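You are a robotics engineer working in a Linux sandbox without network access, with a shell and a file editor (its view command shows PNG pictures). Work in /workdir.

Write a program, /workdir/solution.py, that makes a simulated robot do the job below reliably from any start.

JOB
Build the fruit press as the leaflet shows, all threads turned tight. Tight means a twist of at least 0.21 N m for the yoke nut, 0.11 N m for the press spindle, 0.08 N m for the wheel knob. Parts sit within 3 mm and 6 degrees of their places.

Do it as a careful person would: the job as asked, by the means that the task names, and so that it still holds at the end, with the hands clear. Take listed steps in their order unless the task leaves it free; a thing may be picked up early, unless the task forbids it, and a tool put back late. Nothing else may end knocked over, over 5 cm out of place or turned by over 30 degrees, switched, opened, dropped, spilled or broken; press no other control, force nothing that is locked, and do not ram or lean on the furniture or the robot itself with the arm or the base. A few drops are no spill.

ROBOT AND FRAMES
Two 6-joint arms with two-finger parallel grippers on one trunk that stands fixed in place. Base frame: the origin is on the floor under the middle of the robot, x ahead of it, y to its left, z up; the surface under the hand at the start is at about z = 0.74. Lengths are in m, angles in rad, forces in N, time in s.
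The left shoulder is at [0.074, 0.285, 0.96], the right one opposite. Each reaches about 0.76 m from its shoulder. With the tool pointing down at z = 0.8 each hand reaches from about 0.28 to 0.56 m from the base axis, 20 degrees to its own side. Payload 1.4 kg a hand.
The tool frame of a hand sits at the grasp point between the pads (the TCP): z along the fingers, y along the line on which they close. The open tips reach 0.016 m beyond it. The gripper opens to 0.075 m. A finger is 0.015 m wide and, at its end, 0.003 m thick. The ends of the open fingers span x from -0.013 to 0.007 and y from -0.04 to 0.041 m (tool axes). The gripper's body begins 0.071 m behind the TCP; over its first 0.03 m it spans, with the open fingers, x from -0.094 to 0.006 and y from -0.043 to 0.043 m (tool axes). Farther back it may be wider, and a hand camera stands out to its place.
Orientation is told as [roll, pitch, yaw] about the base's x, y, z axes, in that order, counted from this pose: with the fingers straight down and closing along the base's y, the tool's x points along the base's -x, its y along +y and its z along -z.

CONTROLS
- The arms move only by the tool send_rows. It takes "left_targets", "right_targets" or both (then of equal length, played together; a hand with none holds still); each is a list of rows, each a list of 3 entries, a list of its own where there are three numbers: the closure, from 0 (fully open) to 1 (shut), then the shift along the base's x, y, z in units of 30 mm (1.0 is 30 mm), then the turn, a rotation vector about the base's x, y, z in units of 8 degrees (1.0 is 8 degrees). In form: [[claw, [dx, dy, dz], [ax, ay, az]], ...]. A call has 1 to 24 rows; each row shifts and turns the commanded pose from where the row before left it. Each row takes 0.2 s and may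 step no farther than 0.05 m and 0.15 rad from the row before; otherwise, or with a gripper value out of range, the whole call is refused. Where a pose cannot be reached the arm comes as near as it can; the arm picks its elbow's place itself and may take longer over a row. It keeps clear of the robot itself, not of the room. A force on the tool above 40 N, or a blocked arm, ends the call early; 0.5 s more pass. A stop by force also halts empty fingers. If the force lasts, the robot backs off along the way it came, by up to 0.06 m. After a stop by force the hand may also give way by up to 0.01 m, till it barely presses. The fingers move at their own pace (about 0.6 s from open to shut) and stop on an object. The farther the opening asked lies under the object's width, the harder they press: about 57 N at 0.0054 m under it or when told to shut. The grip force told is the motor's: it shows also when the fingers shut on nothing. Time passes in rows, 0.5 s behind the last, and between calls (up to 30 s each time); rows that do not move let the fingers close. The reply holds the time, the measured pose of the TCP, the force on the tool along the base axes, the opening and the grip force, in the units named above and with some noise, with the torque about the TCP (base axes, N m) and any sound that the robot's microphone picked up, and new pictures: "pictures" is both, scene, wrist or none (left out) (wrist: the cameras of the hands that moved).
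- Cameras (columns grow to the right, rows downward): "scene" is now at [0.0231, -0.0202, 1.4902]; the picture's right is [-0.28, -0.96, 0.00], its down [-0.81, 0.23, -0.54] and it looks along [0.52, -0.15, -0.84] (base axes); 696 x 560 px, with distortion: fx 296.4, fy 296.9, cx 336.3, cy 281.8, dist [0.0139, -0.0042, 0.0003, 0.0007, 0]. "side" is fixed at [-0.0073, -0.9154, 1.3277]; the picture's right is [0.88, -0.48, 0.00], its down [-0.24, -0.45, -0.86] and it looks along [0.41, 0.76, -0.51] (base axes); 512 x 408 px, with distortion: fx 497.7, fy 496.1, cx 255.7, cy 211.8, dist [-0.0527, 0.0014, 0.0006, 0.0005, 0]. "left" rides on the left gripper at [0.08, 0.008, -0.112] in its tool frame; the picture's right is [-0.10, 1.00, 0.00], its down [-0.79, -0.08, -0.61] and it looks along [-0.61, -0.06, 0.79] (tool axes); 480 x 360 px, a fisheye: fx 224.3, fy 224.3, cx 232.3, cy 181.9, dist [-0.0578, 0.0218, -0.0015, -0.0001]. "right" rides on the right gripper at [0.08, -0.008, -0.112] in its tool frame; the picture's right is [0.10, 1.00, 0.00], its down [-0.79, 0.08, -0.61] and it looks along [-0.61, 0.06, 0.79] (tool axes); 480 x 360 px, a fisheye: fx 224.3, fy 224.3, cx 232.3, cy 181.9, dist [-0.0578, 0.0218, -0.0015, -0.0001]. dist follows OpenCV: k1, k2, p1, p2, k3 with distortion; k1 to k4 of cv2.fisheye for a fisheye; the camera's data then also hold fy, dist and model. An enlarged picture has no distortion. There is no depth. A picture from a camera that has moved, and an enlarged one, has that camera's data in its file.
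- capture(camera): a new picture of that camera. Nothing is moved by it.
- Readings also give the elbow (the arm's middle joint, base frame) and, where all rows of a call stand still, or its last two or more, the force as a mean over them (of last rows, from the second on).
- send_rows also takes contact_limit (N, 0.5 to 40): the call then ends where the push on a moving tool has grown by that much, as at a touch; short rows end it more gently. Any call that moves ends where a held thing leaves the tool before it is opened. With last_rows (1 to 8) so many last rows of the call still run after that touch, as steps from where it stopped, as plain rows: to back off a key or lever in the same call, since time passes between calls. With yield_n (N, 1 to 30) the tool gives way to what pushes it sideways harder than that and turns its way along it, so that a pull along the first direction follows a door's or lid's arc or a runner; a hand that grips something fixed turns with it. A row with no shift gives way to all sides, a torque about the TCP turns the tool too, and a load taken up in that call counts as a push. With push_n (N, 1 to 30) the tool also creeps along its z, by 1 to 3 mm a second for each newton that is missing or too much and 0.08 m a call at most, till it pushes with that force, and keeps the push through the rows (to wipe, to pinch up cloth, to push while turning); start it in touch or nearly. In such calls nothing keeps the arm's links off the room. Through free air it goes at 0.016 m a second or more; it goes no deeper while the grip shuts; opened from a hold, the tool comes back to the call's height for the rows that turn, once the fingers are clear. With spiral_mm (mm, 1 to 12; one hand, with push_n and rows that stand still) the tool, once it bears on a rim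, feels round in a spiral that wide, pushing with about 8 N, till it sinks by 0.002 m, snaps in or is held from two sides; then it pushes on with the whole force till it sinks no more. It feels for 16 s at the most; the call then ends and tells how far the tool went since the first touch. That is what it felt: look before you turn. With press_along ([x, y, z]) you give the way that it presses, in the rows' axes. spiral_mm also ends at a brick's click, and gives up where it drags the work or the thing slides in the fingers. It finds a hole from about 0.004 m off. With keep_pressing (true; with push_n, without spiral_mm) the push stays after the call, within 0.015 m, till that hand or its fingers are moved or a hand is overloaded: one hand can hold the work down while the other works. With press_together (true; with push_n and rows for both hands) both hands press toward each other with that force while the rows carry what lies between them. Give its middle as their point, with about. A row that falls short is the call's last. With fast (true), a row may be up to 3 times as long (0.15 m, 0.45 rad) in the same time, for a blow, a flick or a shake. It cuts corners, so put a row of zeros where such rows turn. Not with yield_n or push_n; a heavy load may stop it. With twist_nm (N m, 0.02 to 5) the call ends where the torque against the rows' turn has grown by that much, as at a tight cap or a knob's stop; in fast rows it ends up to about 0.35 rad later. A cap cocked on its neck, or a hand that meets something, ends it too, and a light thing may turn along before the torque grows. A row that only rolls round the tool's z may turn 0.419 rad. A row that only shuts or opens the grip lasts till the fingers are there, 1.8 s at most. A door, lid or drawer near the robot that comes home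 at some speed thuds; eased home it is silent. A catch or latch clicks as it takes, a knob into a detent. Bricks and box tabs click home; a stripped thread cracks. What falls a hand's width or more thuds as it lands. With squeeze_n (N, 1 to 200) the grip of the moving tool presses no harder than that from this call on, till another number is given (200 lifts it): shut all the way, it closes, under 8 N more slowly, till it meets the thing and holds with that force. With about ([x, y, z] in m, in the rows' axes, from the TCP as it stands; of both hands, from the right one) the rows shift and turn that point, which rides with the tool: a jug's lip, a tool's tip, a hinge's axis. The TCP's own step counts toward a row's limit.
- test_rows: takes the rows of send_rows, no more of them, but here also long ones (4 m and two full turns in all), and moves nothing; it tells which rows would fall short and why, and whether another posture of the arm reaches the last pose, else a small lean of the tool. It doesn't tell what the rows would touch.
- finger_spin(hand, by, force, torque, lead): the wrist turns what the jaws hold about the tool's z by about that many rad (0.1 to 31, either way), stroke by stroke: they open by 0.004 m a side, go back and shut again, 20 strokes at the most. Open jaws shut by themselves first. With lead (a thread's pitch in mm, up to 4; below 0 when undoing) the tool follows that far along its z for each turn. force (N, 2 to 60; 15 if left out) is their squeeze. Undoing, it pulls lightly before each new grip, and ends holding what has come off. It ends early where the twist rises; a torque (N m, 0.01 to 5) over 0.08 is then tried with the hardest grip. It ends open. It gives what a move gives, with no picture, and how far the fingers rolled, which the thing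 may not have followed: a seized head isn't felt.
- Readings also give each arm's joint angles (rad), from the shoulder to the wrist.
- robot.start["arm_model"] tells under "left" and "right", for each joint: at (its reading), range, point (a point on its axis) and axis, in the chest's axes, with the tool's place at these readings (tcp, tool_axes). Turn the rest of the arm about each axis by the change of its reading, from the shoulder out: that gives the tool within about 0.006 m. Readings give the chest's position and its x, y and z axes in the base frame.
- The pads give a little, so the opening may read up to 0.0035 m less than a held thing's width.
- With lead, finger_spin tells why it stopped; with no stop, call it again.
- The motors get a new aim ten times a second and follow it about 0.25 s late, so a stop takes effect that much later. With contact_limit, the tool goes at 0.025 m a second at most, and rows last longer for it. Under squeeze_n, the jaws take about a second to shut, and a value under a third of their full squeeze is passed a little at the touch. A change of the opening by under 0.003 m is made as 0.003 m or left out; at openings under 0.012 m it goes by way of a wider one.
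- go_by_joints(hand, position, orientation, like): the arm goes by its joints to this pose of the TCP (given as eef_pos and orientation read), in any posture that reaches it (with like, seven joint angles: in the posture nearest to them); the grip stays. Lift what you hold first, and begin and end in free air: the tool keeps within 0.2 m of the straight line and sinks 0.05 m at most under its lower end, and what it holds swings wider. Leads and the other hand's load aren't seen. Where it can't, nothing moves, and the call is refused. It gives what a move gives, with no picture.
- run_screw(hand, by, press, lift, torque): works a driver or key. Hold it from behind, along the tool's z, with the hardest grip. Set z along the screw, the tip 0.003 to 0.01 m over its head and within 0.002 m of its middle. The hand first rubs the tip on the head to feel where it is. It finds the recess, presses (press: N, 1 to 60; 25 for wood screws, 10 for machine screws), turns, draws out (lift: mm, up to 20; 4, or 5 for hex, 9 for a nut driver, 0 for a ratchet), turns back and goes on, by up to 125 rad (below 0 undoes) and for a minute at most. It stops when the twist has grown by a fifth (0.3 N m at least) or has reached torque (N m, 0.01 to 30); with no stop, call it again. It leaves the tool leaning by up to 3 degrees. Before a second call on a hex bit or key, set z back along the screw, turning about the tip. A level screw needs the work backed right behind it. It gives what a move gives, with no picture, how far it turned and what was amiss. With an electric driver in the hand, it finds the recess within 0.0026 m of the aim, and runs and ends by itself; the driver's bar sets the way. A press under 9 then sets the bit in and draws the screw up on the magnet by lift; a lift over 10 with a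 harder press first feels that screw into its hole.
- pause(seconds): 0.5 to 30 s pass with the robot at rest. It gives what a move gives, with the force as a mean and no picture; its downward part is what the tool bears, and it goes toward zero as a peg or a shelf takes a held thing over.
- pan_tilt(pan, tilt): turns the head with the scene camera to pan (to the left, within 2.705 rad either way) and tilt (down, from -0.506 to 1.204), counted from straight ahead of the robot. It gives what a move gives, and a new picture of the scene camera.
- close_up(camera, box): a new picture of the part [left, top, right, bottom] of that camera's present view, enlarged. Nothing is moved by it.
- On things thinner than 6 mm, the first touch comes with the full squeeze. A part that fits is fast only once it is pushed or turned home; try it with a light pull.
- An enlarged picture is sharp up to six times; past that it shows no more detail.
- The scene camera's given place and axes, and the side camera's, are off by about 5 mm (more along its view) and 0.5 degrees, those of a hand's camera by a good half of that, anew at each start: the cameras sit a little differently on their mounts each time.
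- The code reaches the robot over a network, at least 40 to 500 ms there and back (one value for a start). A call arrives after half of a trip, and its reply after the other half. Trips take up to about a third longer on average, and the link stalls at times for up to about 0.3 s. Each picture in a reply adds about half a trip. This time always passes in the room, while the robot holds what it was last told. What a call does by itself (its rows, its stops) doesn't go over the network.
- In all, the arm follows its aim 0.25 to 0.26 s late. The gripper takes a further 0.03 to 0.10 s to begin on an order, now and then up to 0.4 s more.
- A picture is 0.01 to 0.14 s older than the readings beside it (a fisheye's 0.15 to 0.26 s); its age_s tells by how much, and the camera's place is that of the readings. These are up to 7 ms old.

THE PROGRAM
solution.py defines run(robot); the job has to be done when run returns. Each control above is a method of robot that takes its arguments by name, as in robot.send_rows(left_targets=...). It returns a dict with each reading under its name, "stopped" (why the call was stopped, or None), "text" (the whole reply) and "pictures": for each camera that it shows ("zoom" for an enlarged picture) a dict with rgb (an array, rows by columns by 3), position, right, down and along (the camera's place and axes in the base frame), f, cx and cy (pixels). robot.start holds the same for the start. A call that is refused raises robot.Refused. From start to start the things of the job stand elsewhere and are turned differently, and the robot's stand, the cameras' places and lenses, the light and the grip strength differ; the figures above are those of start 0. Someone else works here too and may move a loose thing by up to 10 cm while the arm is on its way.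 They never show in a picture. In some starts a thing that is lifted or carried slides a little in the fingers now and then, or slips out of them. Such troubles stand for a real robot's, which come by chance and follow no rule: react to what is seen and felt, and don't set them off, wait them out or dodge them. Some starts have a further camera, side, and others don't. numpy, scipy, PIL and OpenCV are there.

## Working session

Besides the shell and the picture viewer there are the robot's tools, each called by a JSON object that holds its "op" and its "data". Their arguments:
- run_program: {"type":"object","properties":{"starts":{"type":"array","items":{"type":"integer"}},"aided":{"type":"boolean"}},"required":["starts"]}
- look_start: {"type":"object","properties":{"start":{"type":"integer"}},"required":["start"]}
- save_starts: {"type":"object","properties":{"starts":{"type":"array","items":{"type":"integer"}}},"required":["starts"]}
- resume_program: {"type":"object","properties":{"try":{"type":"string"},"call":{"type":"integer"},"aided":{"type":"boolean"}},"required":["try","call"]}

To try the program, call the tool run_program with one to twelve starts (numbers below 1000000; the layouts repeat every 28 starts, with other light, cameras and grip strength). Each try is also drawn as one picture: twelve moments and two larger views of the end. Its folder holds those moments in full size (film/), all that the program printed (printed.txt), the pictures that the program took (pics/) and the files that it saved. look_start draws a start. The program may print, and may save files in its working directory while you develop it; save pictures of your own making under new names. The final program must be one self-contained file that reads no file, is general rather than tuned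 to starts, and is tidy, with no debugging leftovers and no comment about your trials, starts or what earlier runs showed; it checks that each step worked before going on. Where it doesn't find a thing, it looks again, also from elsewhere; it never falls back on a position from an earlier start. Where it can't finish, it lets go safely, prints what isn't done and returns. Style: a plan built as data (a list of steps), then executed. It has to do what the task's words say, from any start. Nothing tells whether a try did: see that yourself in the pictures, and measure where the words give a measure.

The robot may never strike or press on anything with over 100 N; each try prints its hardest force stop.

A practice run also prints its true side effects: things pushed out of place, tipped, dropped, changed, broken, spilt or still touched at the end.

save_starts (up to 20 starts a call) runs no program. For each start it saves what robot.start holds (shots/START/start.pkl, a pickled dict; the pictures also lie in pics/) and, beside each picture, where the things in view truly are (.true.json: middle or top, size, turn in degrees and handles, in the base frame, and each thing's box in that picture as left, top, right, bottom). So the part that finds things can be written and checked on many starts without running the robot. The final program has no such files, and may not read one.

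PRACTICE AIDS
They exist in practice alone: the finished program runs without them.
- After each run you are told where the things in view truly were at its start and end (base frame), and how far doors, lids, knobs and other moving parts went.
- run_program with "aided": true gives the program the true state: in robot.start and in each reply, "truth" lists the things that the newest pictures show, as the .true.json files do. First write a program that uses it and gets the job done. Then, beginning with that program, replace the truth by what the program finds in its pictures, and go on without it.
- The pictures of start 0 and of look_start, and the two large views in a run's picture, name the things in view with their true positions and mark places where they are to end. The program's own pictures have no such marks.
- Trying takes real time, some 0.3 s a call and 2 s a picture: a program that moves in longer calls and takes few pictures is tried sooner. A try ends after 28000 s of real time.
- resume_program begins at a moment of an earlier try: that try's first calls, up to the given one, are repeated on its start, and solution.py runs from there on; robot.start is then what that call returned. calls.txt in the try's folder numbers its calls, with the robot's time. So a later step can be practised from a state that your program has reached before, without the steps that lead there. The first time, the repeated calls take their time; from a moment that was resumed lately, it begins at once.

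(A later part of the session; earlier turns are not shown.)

View /workdir/v/a.jpg

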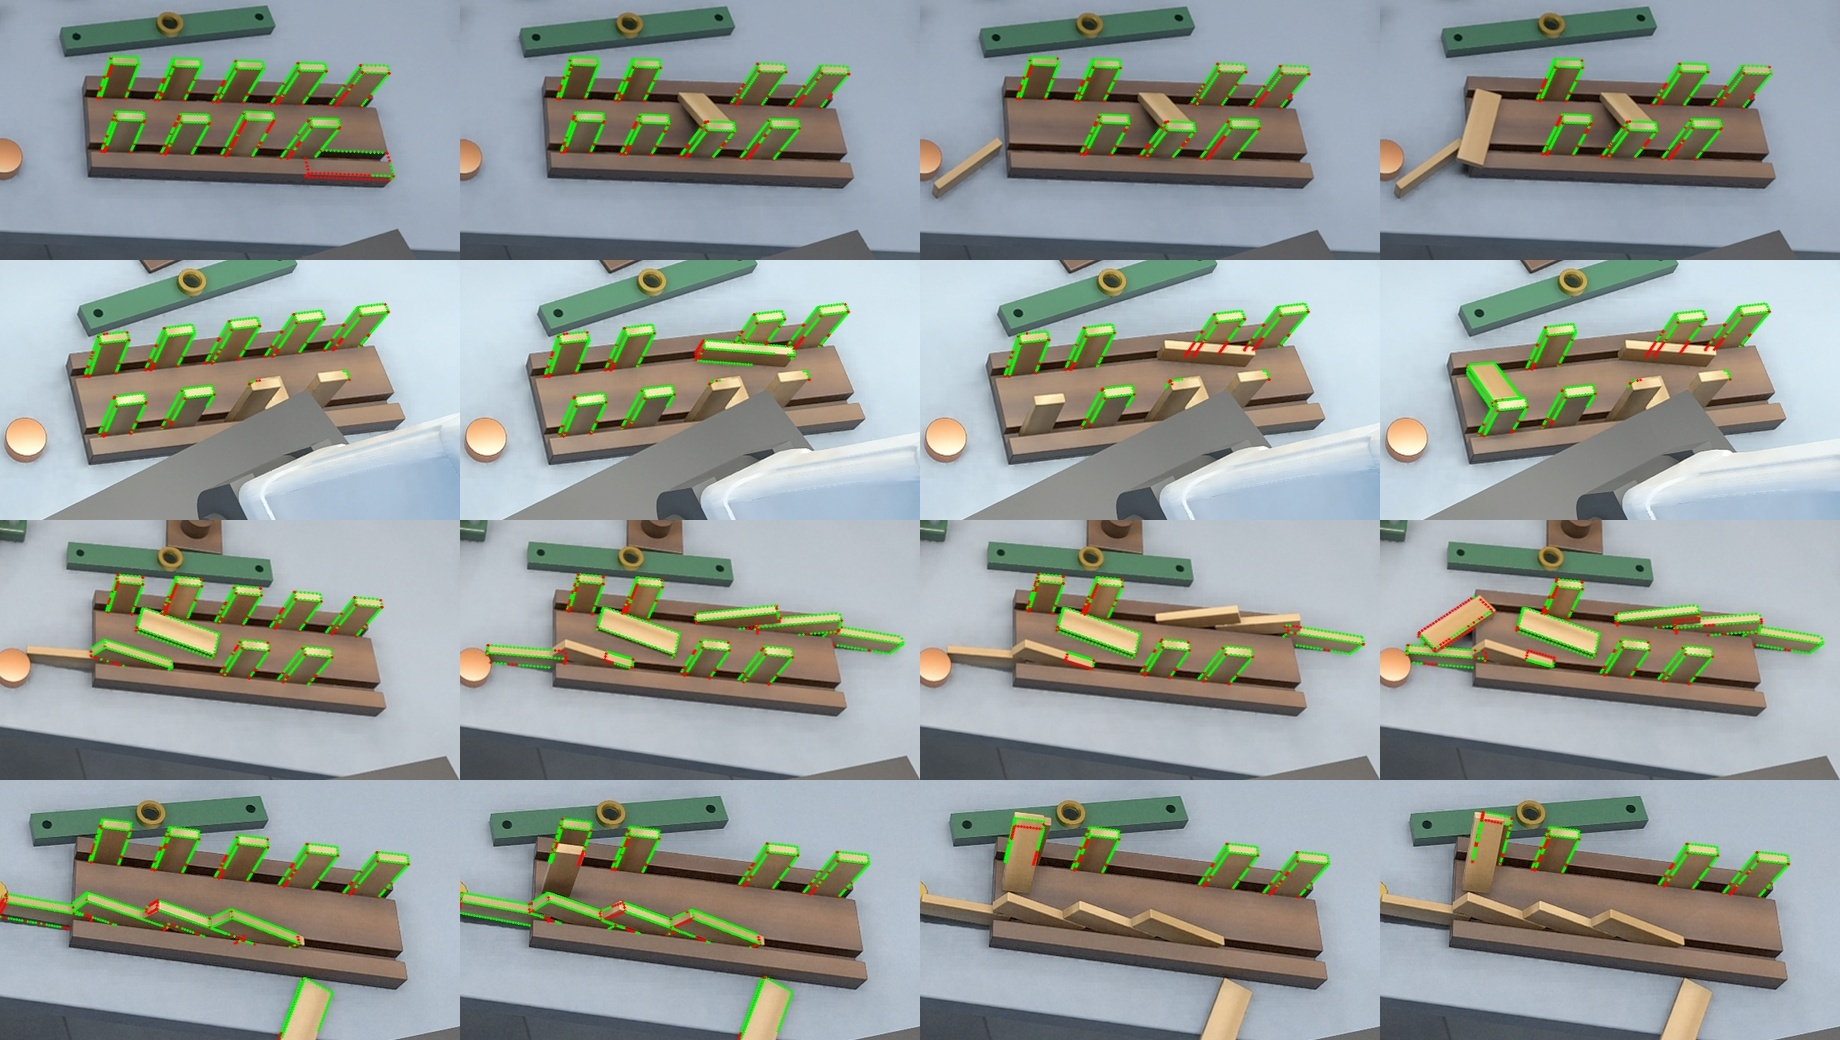

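```bash
cd /workdir; ls; wc -l src/*.py dev/*.py; cat solution.py
```

```text
dev
mont.py
pics
runs
shots
solution.py
src
start0
states
v
worlds
   177 src/a_geometry.py
   194 src/b_solids.py
   120 src/c_parts.py
   290 src/d_vision.py
   106 src/e_survey.py
   362 src/f_world.py
    63 src/g_head.py
   272 src/h_arm.py
   324 src/i_planner.py
   449 src/j_job.py
    55 src/k_plan.py
    54 dev/ba.py
    22 dev/c1.py
    14 dev/c2.py
    46 dev/cam.py
    14 dev/crop.py
     6 dev/d1.py
    26 dev/d2.py
    11 dev/d3.py
     7 dev/d4.py
    37 dev/dims.py
    23 dev/drop.py
    18 dev/e1.py
    36 dev/e2.py
     8 dev/e3.py
    11 dev/e4.py
   185 dev/e_.py
     6 dev/ed.py
    17 dev/f1.py
    12 dev/f2.py
    20 dev/f3.py
    14 dev/fd.py
    18 dev/g1.py
    47 dev/g2.py
    12 dev/h1.py
    81 dev/kin.py
    21 dev/lib.py
     4 dev/lt.py
     1 dev/mont_path.py
    44 dev/p1.py
    45 dev/p2.py
    16 dev/q1.py
    32 dev/q2.py
    10 dev/q3.py
    10 dev/q4.py
    17 dev/q5.py
    10 dev/q6.py
     8 dev/q7.py
    12 dev/q8.py
    21 dev/q9.py
    13 dev/s1.py
    29 dev/s2.py
    67 dev/shapes_p.py
    18 dev/sm.py
    22 dev/t1.py
    14 dev/t2.py
    24 dev/t3.py
    18 dev/tmpq.py
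    22 dev/truthw.py
     9 dev/w1.py
   101 dev/wrap.py
    37 dev/xscrew.py
    40 dev/xscrew2.py
  3822 total
import sys
sys.path.insert(0,'/workdir/dev')
from drop import *
def run(robot):
    try:
        job,_=begin(robot); w=job.world; rng=np.random.default_rng(START()); R=job.head.robot
        more={0:[w.spindle,w.cap,w.sieve],2:[w.spindle,w.nuts[0],w.block],3:[w.knob,w.yoke,w.wheel],4:[w.hoop,w.nuts[0],w.cap]}[START()]
        for thing in [w.staves[k] for k in (0,7,4,9)]+more:
            try:
                take=cheapest(job.planner.grasps_at(thing,thing.pose,w.terrain([thing])).values())
                if not take: log('NOTE no take',thing.name); continue
                arm=take.arm; hold=job.reach_for(thing,take)
                if hold is None: continue
                arm.held,arm.held_width,arm.hold,arm.first_hold,thing.local=thing,take.width,hold,hold,None
                G['drop']=int(rng.integers(2,11)); log('NOTE drop',thing.name,'after',G['drop'])
                T=arm.pose; d=SHOULDER[arm.hand]*[1,0,0]+[.3,0,0]-T[:3,3]*[1,1,0]
                job.travel(arm,shifted(T,d/norm(d)*.12+UP*.05)); G['drop']=0; arm.lift(.01)
            except Failed as m:
                G['drop']=None
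                try:
                    job.recover(m)
                    if thing.located:
                        show_truth(R,thing.middle); a=take.arm; T=job.planner.outlook(a,thing.middle*[1,1,0]+UP*TABLE_Z)
                        if T is not None: job.travel(a,T,.07); v=job.look(a,[thing]); bfind(w,v,a.screens())
                    else: show_truth(R,thing.trace)
                except Failed: crash()
    except Exception: crash()
```

```bash
cd /workdir; cat src/a_geometry.py src/b_solids.py
```

```text
"""Builds the fruit press of the leaflet with a two-armed robot.

Every part has a solid model whose edges are fitted to the pictures. The head camera finds the parts; the hand
cameras measure where a hand truly is, how a part lies in it and where it has to go. The job is a list of steps
(see make_plan); each step is checked before the next one begins.

Hand frame: origin at the grasp point, x away from the hand's camera, y along the closing line, z up the fingers.
"""
import contextlib
import functools
import itertools
from dataclasses import dataclass

import cv2
import numpy as np
from scipy.spatial import ConvexHull
from scipy.spatial.transform import Rotation

MM = 0.001
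DEG = np.pi / 180
UP = np.array([0.0, 0.0, 1.0])
TABLE_Z = 0.74
HANDS = ('left', 'right')

inv = np.linalg.inv
norm = np.linalg.norm


class Failed(Exception):
    """Something that the job needs did not work."""


# ---------------------------------------------------------------- poses

def rx(a):
    c, s = np.cos(a), np.sin(a)
    return np.array([[1, 0, 0], [0, c, -s], [0, s, c]])


def ry(a):
    c, s = np.cos(a), np.sin(a)
    return np.array([[c, 0, s], [0, 1, 0], [-s, 0, c]])


def rz(a):
    c, s = np.cos(a), np.sin(a)
    return np.array([[c, -s, 0], [s, c, 0], [0, 0, 1]])


def rexp(vector):
    return cv2.Rodrigues(np.array(vector, float))[0]


def rlog(R):
    return Rotation.from_matrix(R).as_rotvec()


def pose(p=(0, 0, 0), R=None):
    T = np.eye(4)
    T[:3, 3] = p
    if R is not None:
        T[:3, :3] = R
    return T


def flat(x, y, yaw=0.0, z=TABLE_Z):
    return pose((x, y, z), rz(yaw))


def shifted(T, by):
    return pose(T[:3, 3] + by, T[:3, :3])


def raised(T, by):
    return shifted(T, UP * by)


def apply(T, points):
    return np.asarray(points, float) @ T[:3, :3].T + T[:3, 3]


def offset(twist):
    return pose(twist[:3], rexp(twist[3:]))


def twist_of(T):
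    return np.r_[T[:3, 3], rlog(T[:3, :3])]


def adjoint(T):
    """Turns a small twist in the frame T into one in the frame that T is given in."""
    R = T[:3, :3]
    return np.block([[R, np.cross(T[:3, 3], R.T).T], [np.zeros((3, 3)), R]])


def blend(A, B, share):
    turn = rlog(B[:3, :3] @ A[:3, :3].T)
    return pose(A[:3, 3] + share * (B[:3, 3] - A[:3, 3]), rexp(share * turn) @ A[:3, :3])


def yaw_of(T):
    return np.arctan2(T[1, 0] - T[0, 1], T[0, 0] + T[1, 1])


def tilt_of(T):
    return np.arccos(np.clip(T[2, 2], -1, 1))


def wrap(angle, period=2 * np.pi):
    return (angle + period / 2) % period - period / 2


def heading(angle):
    return np.array([np.cos(angle), np.sin(angle), 0.0])


def bearing(vector):
    return np.arctan2(vector[1], vector[0])


# ---------------------------------------------------------------- arm kinematics
# Joints, alike for both arms: azimuth, shoulder, elbow, wrist pitch, wrist side tilt, roll.

SHOULDER = {'left': np.array([0.06, 0.3, 0.96]), 'right': np.array([0.06, -0.3, 0.96])}
WRIST = np.array([0.044, 0.0, 0.1663])
UPPER_ARM, FOREARM, FOREARM_BEND, WRIST_LINK = 0.264, np.hypot(0.245, 0.06), np.arctan2(0.245, 0.06), 0.074
STRAIGHT_ELBOW = np.pi / 2 - FOREARM_BEND
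JOINT_LOW = np.array([-2.58, -1.5359, STRAIGHT_ELBOW + 0.15, -1.5359, -1.5359, -2.0595])
JOINT_HIGH = np.array([2.58, 2.0595, 3.0543, 1.5359, 1.5359, 2.0595])


def chain(hand, q):
    """The hand's pose, and a point on and the direction of each joint's axis."""
    turn, pitch = rz(q[0]), q[1] + q[2] + q[3] - np.pi
    shoulder = SHOULDER[hand] + turn @ [0.02, 0, 0]
    elbow = shoulder + turn @ ry(q[1]) @ UP * UPPER_ARM
    knuckle = elbow + turn @ ry(q[1] + q[2] - STRAIGHT_ELBOW) @ UP * FOREARM
    link = turn @ ry(pitch)
    wrist = knuckle - link[:, 2] * WRIST_LINK
    R = link @ rx(q[4]) @ rz(q[5])
    points = np.array([SHOULDER[hand], shoulder, elbow, knuckle, wrist, wrist])
    axes = np.array([UP, turn[:, 1], turn[:, 1], turn[:, 1], link[:, 0], R[:, 2]])
    return pose(wrist - R @ WRIST, R), points, axes


def forward(hand, q):
    return chain(hand, q)[0]


def jacobian(hand, q):
    """How the grasp point moves and the hand turns with each joint, in the base's axes."""
    T, points, axes = chain(hand, q)
    return np.vstack([np.cross(axes, T[:3, 3] - points).T, axes.T])


def inverse(hand, T):
    """Joint angles for one or many poses of the hand; beyond the arm's length the elbow comes out bent backwards."""
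    wrist = T[..., :3, 3] + T[..., :3, :3] @ WRIST - SHOULDER[hand]
    azimuth = np.arctan2(wrist[..., 1], wrist[..., 0])
    c, s = np.cos(azimuth)[..., None], np.sin(azimuth)[..., None]
    outward, across = c * T[..., 0, :3] + s * T[..., 1, :3], c * T[..., 1, :3] - s * T[..., 0, :3]
    pitch = np.arctan2(outward[..., 2], T[..., 2, 2])
    x = np.hypot(wrist[..., 0], wrist[..., 1]) - 0.02 + WRIST_LINK * np.sin(pitch)
    z = wrist[..., 2] + WRIST_LINK * np.cos(pitch)
    cosine = (x * x + z * z - UPPER_ARM ** 2 - FOREARM ** 2) / (2 * UPPER_ARM * FOREARM)
    bend = np.arccos(np.clip(cosine, -1, 1)) - np.sqrt(np.maximum(2 * cosine - 2, 0))
    shoulder = np.arctan2(x, z) - np.arctan2(FOREARM * np.sin(bend), UPPER_ARM + FOREARM * np.cos(bend))
    elbow = bend + STRAIGHT_ELBOW
    return np.stack([azimuth, shoulder, elbow, pitch + np.pi - shoulder - elbow,
                     -np.arcsin(np.clip(across[..., 2], -1, 1)), np.arctan2(across[..., 0], across[..., 1])], -1)


def joint_room(q):
    """How far the nearest joint is from its end (rad); 0.1 rad also stand for 0.01 m that the arm can still stretch."""
    bend, least = q[..., 2] - STRAIGHT_ELBOW, JOINT_LOW[2] - STRAIGHT_ELBOW
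    stretch = (UPPER_ARM + FOREARM) / 8 * (bend * np.abs(bend) - least ** 2)
    return np.minimum(np.minimum(q - JOINT_LOW + [0, 0, 9, 0, 0, 0], JOINT_HIGH - q).min(-1), 10 * stretch)

# ---------------------------------------------------------------- solid models (given in mm, kept in m)

EDGE_STEP = 1.2 * MM


def polygon(corners, apothem, phase=0.0):
    """A regular polygon; one of its sides faces the direction phase."""
    angles = phase + (np.arange(corners) + 0.5) * 2 * np.pi / corners
    return np.c_[np.cos(angles), np.sin(angles)] * apothem / np.cos(np.pi / corners)


def rectangle(length, width):
    return np.array([[1, 1], [-1, 1], [-1, -1], [1, -1]]) * [length / 2, width / 2]


def at(x=0.0, y=0.0, z=0.0, R=None):
    return pose(np.array([x, y, z]) * MM, R)


def line_points(a, b):
    count = max(1, int(norm(b - a) / EDGE_STEP))
    points = a + np.outer((np.arange(count) + 0.5) / count, b - a)
    return np.c_[points, np.tile((b - a) / norm(b - a), (count, 1))]


def outline_points(outline, z):
    if np.isscalar(outline):
        count = max(12, int(2 * np.pi * outline / EDGE_STEP))
        angles = np.arange(count) * 2 * np.pi / count
        c, s = np.cos(angles), np.sin(angles)
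        return np.c_[outline * c, outline * s, np.full(count, z), -s, c, np.zeros(count)]
    corners = np.c_[outline, np.full(len(outline), z)]
    return np.vstack([line_points(a, b) for a, b in zip(corners, np.roll(corners, -1, 0))])


def side_planes(outline, inscribed):
    if np.isscalar(outline):
        corners = 12 if outline < 10 * MM else 32
        outline = polygon(corners, outline * (np.cos(np.pi / corners) if inscribed else 1))
    along = np.roll(outline, -1, 0) - outline
    normals = np.c_[along[:, 1], -along[:, 0]] / norm(along, axis=1, keepdims=True)
    return np.c_[normals, np.zeros(len(outline)), -(normals * outline).sum(1)]


@dataclass
class Solid:
    """A convex body less an optional convex hole, both as planes (n, d) with n.p + d < 0 inside."""
    planes: np.ndarray
    hole: np.ndarray
    edges: np.ndarray        # rows of a point and a direction, on edges that show in pictures
    skin: np.ndarray         # points on its surface
    barrel: tuple = None     # ends and radius of a round side, whose outline depends on the view

    def __post_init__(self):
        self.centre = (self.skin.min(0) + self.skin.max(0)) / 2
        self.radius = norm(self.skin - self.centre, axis=1).max()

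    def mark(self, radius, places):
        """Adds the edges of round holes that only need to be seen."""
        rim = outline_points(radius * MM, 0)
        self.edges = np.vstack([self.edges] + [np.c_[apply(place, rim[:, :3]), rim[:, 3:]] for place in places])

    def moved(self, T):
        edges = np.c_[apply(T, self.edges[:, :3]), self.edges[:, 3:] @ T[:3, :3].T]
        return Solid(self.planes @ inv(T), None if self.hole is None else self.hole @ inv(T), edges,
                     apply(T, self.skin), self.barrel and (*apply(T, self.barrel[:2]), self.barrel[2]))

    def depth(self, points):
        """About how deep the points lie inside; below zero outside."""
        depth = -(points @ self.planes[:, :3].T + self.planes[:, 3]).max(1)
        return depth if self.hole is None else np.minimum(depth, (points @ self.hole[:, :3].T + self.hole[:, 3]).max(1))

    def heights(self, T, x, y):
        """With the solid at T: the height of its top over the points (x, y), or -inf where it is not."""
        def sides(planes):
            planes = planes @ inv(T)
            return x[..., None] * planes[:, 0] + y[..., None] * planes[:, 1] + planes[:, 3], planes[:, 2]
        level, slope = sides(self.planes)
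        z = -level / np.where(np.abs(slope) < 1e-6, 1e-6, slope)
        top = np.where(slope > -1e-6, z, np.inf).min(-1)
        there = top > np.where(slope <= -1e-6, z, -np.inf).max(-1)
        if self.hole is not None and abs(T[2, 2]) > 0.99:
            level, slope = sides(self.hole)
            there &= (level + np.where(there, top, 0)[..., None] * slope).max(-1) > 0
        return np.where(there, top, -np.inf)

    def hides(self, points, eye):
        """Which of the points it hides from the eye."""
        def span(planes, margin):
            start = points @ planes[:, :3].T + planes[:, 3] + margin
            rate = planes[:, :3] @ eye + planes[:, 3] + margin - start
            crossing = -start / np.where(np.abs(rate) < 1e-9, 1e-9, rate)
            return (np.where(rate <= -1e-9, crossing, 0).max(1).clip(0),
                    np.where(rate > -1e-9, crossing, 1).min(1).clip(max=1))
        enter, leave = span(self.planes, 0.15 * MM)
        inside = (leave - enter).clip(0)
        if self.hole is not None:
            hole_enter, hole_leave = span(self.hole, -0.15 * MM)
            inside -= (np.minimum(leave, hole_leave) - np.maximum(enter, hole_enter)).clip(0)
        return inside * norm(points - eye, axis=1) > 0.1 * MM


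def prism(outline, z0, z1, hole=None, place=None, show='tbsTBS'):
    """An upright prism of a polygon or a circle (its radius).

    show names the edges to look for in pictures: top, bottom and side, in capitals those of the hole."""
    z0, z1 = z0 * MM, z1 * MM
    edges, skin, barrel = [np.zeros((0, 6))], [], None
    for shape, letters in ((outline, 'tbs'), (hole, 'TBS')):
        if shape is None:
            continue
        shape = shape * MM
        edges += [outline_points(shape, z) for z, letter in zip((z1, z0), letters) if letter in show]
        skin += [outline_points(shape, z)[::3, :3] for z in np.linspace(z0, z1, 2 + int((z1 - z0) / 0.006))]
        if letters[2] in show and not np.isscalar(shape):
            edges += [line_points(np.r_[corner, z0], np.r_[corner, z1]) for corner in shape]
        elif letters[2] == 's' and 's' in show:
            barrel = (UP * z0, UP * z1, shape)
    planes = np.vstack([side_planes(outline * MM, True), [0, 0, 1, -z1], [0, 0, -1, z0]])
    solid = Solid(planes, None if hole is None else side_planes(hole * MM, False), np.vstack(edges), np.vstack(skin),
                  barrel)
    return solid if place is None else solid.moved(place)


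def hull(corners):
    """The convex hull of the corners, with no edges to look for."""
    corners = np.array(corners, float) * MM
    planes = np.unique(ConvexHull(corners).equations.round(7), axis=0)
    skin = np.vstack([line_points(a, b)[::4, :3] for a, b in itertools.combinations(corners, 2)] + [corners])
    skin = skin[(skin @ planes[:, :3].T + planes[:, 3]).max(1) > -0.2 * MM]
    skin = skin[np.unique((skin / 0.004).round(), axis=0, return_index=True)[1]]
    return Solid(planes, None, np.zeros((0, 6)), np.vstack([skin, corners]))


def wire(corners):
    """A line through the corners that shows in pictures and hides nothing."""
    edges = np.vstack([line_points(a * MM, b * MM) for a, b in zip(corners, corners[1:])])
    return Solid(np.array([[0.0, 0, 0, 1]]), None, edges, edges[:, :3])


class Shape:
    """A rigid union of solids, with its origin in the middle of its foot.

    evidence: the share of its edges that a picture has to show, in all and in the direction that shows worst."""

    def __init__(self, solids, evidence=(0.48, 0.36)):
        self.solids, self.evidence = solids, evidence
        self.edges = np.vstack([solid.edges for solid in solids])
        self.skin = np.vstack([solid.skin for solid in solids])
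        self.centre = (self.skin.min(0) + self.skin.max(0)) / 2
        self.radius = norm(self.skin - self.centre, axis=1).max()
        self.height = self.skin[:, 2].max()

    def cloud(self, step):
        """Points all over its surface, about that far apart."""
        grid = np.stack(np.meshgrid(*map(np.arange, self.skin.min(0) + 1e-4, self.skin.max(0), [step] * 3)), -1)
        grid = grid.reshape(-1, 3)
        depth = np.max([solid.depth(grid) for solid in self.solids], 0)
        points = np.vstack([self.skin[::-1], grid[(depth > 0) & (depth < step)]])
        return points[np.unique((points / step * 1.3).round(), axis=0, return_index=True)[1]]

    def lying(self, R):
        """The pose in which it lies on the ground, turned by R, with its middle over the origin."""
        skin = self.skin @ R.T
        return pose(-np.r_[(R @ self.centre)[:2], skin[:, 2].min()], R)

    def edges_from(self, eye):
        rows = [self.edges]
        for low, high, radius in (solid.barrel for solid in self.solids if solid.barrel):
            axis = (high - low) / norm(high - low)
            toward = eye - low - axis * np.dot(eye - low, axis)
            cosine = radius / max(norm(toward), 1e-9)
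            if cosine < 0.7:
                toward /= norm(toward)
                for side in (-1, 1):
                    out = radius * (cosine * toward + side * np.sqrt(1 - cosine ** 2) * np.cross(axis, toward))
                    rows.append(line_points(low + out, high + out))
        return np.vstack(rows)

    def hides(self, points, eye):
        rays = points - eye
        rays /= norm(rays, axis=1, keepdims=True)
        hidden = np.zeros(len(points), bool)

        def passing(thing, among):
            toward = thing.centre - eye
            return among[toward @ toward - (rays[among] @ toward) ** 2 < thing.radius ** 2]
        near = passing(self, np.arange(len(points)))
        for solid in self.solids if len(near) else ():
            some = passing(solid, near[~hidden[near]])
            if len(some):
                hidden[some] = solid.hides(points[some], eye)
        return hidden
```

```bash
cd /workdir; cat src/c_parts.py
```

```text
# ---------------------------------------------------------------- the parts (mm)

POST_X, POST_SHOULDER, STUD_TOP, DISH_FLOOR = 94.2, 142.0, 172.0, 22.0
SIEVE_FLOOR, SIEVE_TOP, STAVE_RING, STAVE_LENGTH = 3.0, 18.0, 50.0, 76.0
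HOOP_SKIRT, BLOCK_TOP, CAP_SOCKET, CAP_HEIGHT, YOKE_TOP, BUSH_TOP = 12.0, 84.0, 13.5, 17.0, 16.0, 24.0
THREAD_FOOT, HEX_FOOT, HEX_TOP, SQUARE_TOP, SPINDLE_TOP, WHEEL_TOP = 33.5, 64.2, 82.5, 94.8, 108.0, 12.1
HUB_TOP, RACK_FLOOR, HOLDER_FLOOR, NUT_SEAT = 13.0, 8.0, 7.5, 156.5
NUT_LEAD_IN, SPINDLE_LEAD_IN, KNOB_LEAD_IN = 6.0, 3.7, 5.0

# log(red / green) and log(blue / green), less the table's; how far they may stray; how pale they may get
COLOURS = {'table': (0, 0, 0.12, 0), 'cream': (0.14, -0.23, 0.07, 0.7), 'steel': (0.12, -0.13, 0.05, 0.8),
           'green': (-0.42, -0.25, 0.2, 0.5), 'wood': (0.41, -0.52, 0.11, 0.55), 'brown': (0.42, -0.33, 0.12, 0.6),
           'copper': (0.62, -0.55, 0.14, 0.4), 'brass': (0.32, -1.1, 0.17, 0.35), 'red': (1.4, -0.3, 0.3, 0.45),
           'black': (0.1, -0.1, 0.12, 0.7)}


def around(count, place, phase=0.0):
    """Copies of a place, evenly turned about z."""
    return [at(R=rz(phase + 2 * np.pi * k / count)) @ place for k in range(count)]


def base_shape():
    """Which of its two like sides bears the spout is left open."""
    solids = [prism(79.8, 18.5, 33, 75.1, show='tT'), prism(75.1, 3, DISH_FLOOR, show='t')]
    solids += [prism(rectangle(4.4, 11), DISH_FLOOR, 25.6, place=place, show='tb')
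               for place in around(4, at(64.4), np.pi / 4)]
    for side in around(2, at()):
        solids += [prism(5, 0, 22, place=side @ at(0, -80, 17, rx(np.pi / 2)), show=''),
                   prism(rectangle(31.4, 28.5), 0, 20.8, place=side @ at(93.7), show='tb'),
                   prism(7.4, 20.8, POST_SHOULDER, place=side @ at(POST_X)),
                   prism(3.8, POST_SHOULDER, STUD_TOP, place=side @ at(POST_X), show='ts')]
    return Shape(solids)


def sieve_shape():
    side = np.array([[45.6, 12.4], [54.4, 12.4]])
    wedge = np.vstack([side, (side * [1, -1] @ rz(np.pi / 5)[:2, :2].T)[::-1]])
    walls = ((57.4, 55.9, SIEVE_TOP, 'tbsT'), (55.9, 54.4, 16.4, 'T'), (45.6, 44.1, 16.4, 'tb'), (44.1, 42.6, SIEVE_TOP, 'tTBS'))
    return Shape([prism(60.4, 0, SIEVE_FLOOR, show='t')]
                 + [prism(polygon(10, outer), SIEVE_FLOOR, top, polygon(10, inner), show=show)
                    for outer, inner, top, show in walls]
                 + [prism(wedge, SIEVE_FLOOR, 17, place=place, show='t') for place in around(10, at())])


def rack_shape():
    return Shape([prism(rectangle(95.7, 272.4), 0, RACK_FLOOR, show='b'),
                  prism(rectangle(46.5, 272.4), RACK_FLOOR, 23.7, show='ts')]
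                 + [prism(rectangle(14.9, 272.4), RACK_FLOOR, 23.7, place=place, show='ts')
                    for place in around(2, at(40.4))])


def yoke_shape():
    bar = prism(rectangle(214.3, 26), 0, YOKE_TOP)
    bar.mark(4.4, around(2, at(POST_X, z=YOKE_TOP)))
    return Shape([bar, prism(12.6, YOKE_TOP, BUSH_TOP, 8.8, show='tbsT')])


def spindle_shape():
    return Shape([prism(5.8, 0, THREAD_FOOT, show='bs'), prism(6.9, THREAD_FOOT, HEX_FOOT, show='s'),
                  prism(polygon(6, 10.8), HEX_FOOT, HEX_TOP), prism(rectangle(9, 9), HEX_TOP, SQUARE_TOP),
                  prism(2.4, SQUARE_TOP, SPINDLE_TOP)])


def wheel_shape():
    return Shape([prism(45.8, 0, WHEEL_TOP, 36.1), prism(rectangle(20, 20), 0, HUB_TOP, rectangle(10.2, 10.2))]
                 + [prism(rectangle(26.5, 7.2), 2.9, 9.5, place=place, show='tb') for place in around(4, at(23.2))])


def pinch(x, y, z, axis_deg, width):
    """A place for the pads: a frame between them whose y is the closing line, and the width there."""
    return at(x, y, z, rz((axis_deg - 90) * DEG)), width * MM


@dataclass(eq=False)
class Kind:
    """What is known of a part before it is seen."""
    name: str
    shape: Shape
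    colours: tuple
    looks: int               # turns about z at which it looks the same; 0 where it is round
    folds: int               # turns about z at which it fits the hand and its place
    pinches: tuple = ()
    twins: int = 1           # further turns at which it looks much the same
    rests: tuple = ()        # how it may be turned after a fall
    makeshifts: tuple = ()   # pinches that only do for bringing it to where it is taken anew
    topples: bool = False    # whether it stands badly on the bare table


ON_ITS_SIDE = (ry(np.pi / 2),)
BASE = Kind('base', base_shape(), ('cream', 'green', 'steel'), 2, 2,
            tuple(pinch(*77.5 * heading(angle * DEG)[:2], 31, angle, 4.7) for angle in range(30, 151, 10)), 2)
SIEVE = Kind('sieve', sieve_shape(), ('steel',), 10, 10, (pinch(STAVE_RING, 0, 11, 0, 14.8), pinch(STAVE_RING, 0, 14, 0, 14.8)))
STAVE = Kind('stave', Shape([prism(rectangle(7.8, 23.6), 0, STAVE_LENGTH)], (0.48, 0.08)), ('wood',), 2, 2,
             (pinch(0, 0, 70, 0, 8),), rests=tuple(turn(lean * DEG) for turn in (ry, rx) for lean in (90, 72, 50, 25)),
             makeshifts=(*(pinch(x, 0, 68, 90, 23.6) for x in (0, 4, 6.5)), *(pinch(0, y, 68, 0, 8) for y in (8, 14))),
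             topples=True)
HOOP = Kind('hoop', Shape([prism(polygon(10, 58.4), HOOP_SKIRT, 14.9, polygon(10, 45.6), show='tTB'),
                           prism(polygon(10, 58.4), 0, HOOP_SKIRT, polygon(10, 55), show='bs')]),
            ('steel',), 10, 10, (pinch(52.2, 0, 13, 0, 12.7),))
BLOCK = Kind('block', Shape([prism(40.1, 0, 13.5), prism(13.8, 13.5, BLOCK_TOP)]), ('wood',), 0, 24,
             (pinch(0, 0, 76, 0, 27.6),), rests=(ry(110.5 * DEG),))
CAP = Kind('cap', Shape([prism(17.2, 0, CAP_HEIGHT)]), ('copper',), 0, 24, (pinch(0, 0, 12, 0, 34.2),), rests=ON_ITS_SIDE)
YOKE = Kind('yoke', yoke_shape(), ('green', 'brass'), 2, 2, (pinch(0, 0, 11, 90, 26),), rests=(rx(np.pi / 2),),
            makeshifts=(pinch(0, 0, 23, 0, 25.2), pinch(28, 0, 12, 90, 26), pinch(45, 0, 12, 90, 26)))
NUT = Kind('nut', Shape([prism(8, 0, 3.4, show=''), prism(14.6, 3.4, 15.5, 4.2, show='tbsT')], (0.41, 0.31)),
           ('brass',), 0, 24, (pinch(0, 0, 10.5, 0, 29.6),), rests=ON_ITS_SIDE)
SPINDLE = Kind('spindle', spindle_shape(), ('steel',), 2, 6, (pinch(0, 0, 75, 0, 21.6),), 12, (ry(85.5 * DEG),),
               (pinch(0, 0, 75, 30, 23.5),), topples=True)
WHEEL = Kind('wheel', wheel_shape(), ('red',), 4, 4, (pinch(29, 29, 11, 45, 9.7),))
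KNOB = Kind('knob', Shape([prism(9, 0, 2.5, show=''), prism(13.2, 2.5, 14.8), prism(9.1, 13.8, 14.8, show='t')],
                          (0.31, 0.23)), ('black',), 0, 24, (pinch(0, 0, 10.5, 0, 26.4),), rests=ON_ITS_SIDE)
RACK = Kind('rack', rack_shape(), ('brown', 'wood'), 2, 2)
HOLDER = Kind('holder', Shape([prism(rectangle(59.2, 59.2), 0, HOLDER_FLOOR, show='tb'),
                               prism(15.7, HOLDER_FLOOR, 33.4, 6.4, show='tbsT')]), ('brown',), 4, 4)

LEAST_MATCH = {BASE: 0.45, RACK: 0.5, SIEVE: 0.5, HOOP: 0.6, BLOCK: 0.7, YOKE: 0.7, HOLDER: 0.5, WHEEL: 0.55, CAP: 0.78,
               NUT: 0.62, KNOB: 0.72, STAVE: 0.7, SPINDLE: 0.6}      # share of edges that have to be in a picture
RACK_SLOTS = [at(row, 55 * k, RACK_FLOOR) for row in (-28.1, 28.1) for k in range(-2, 3)]
```

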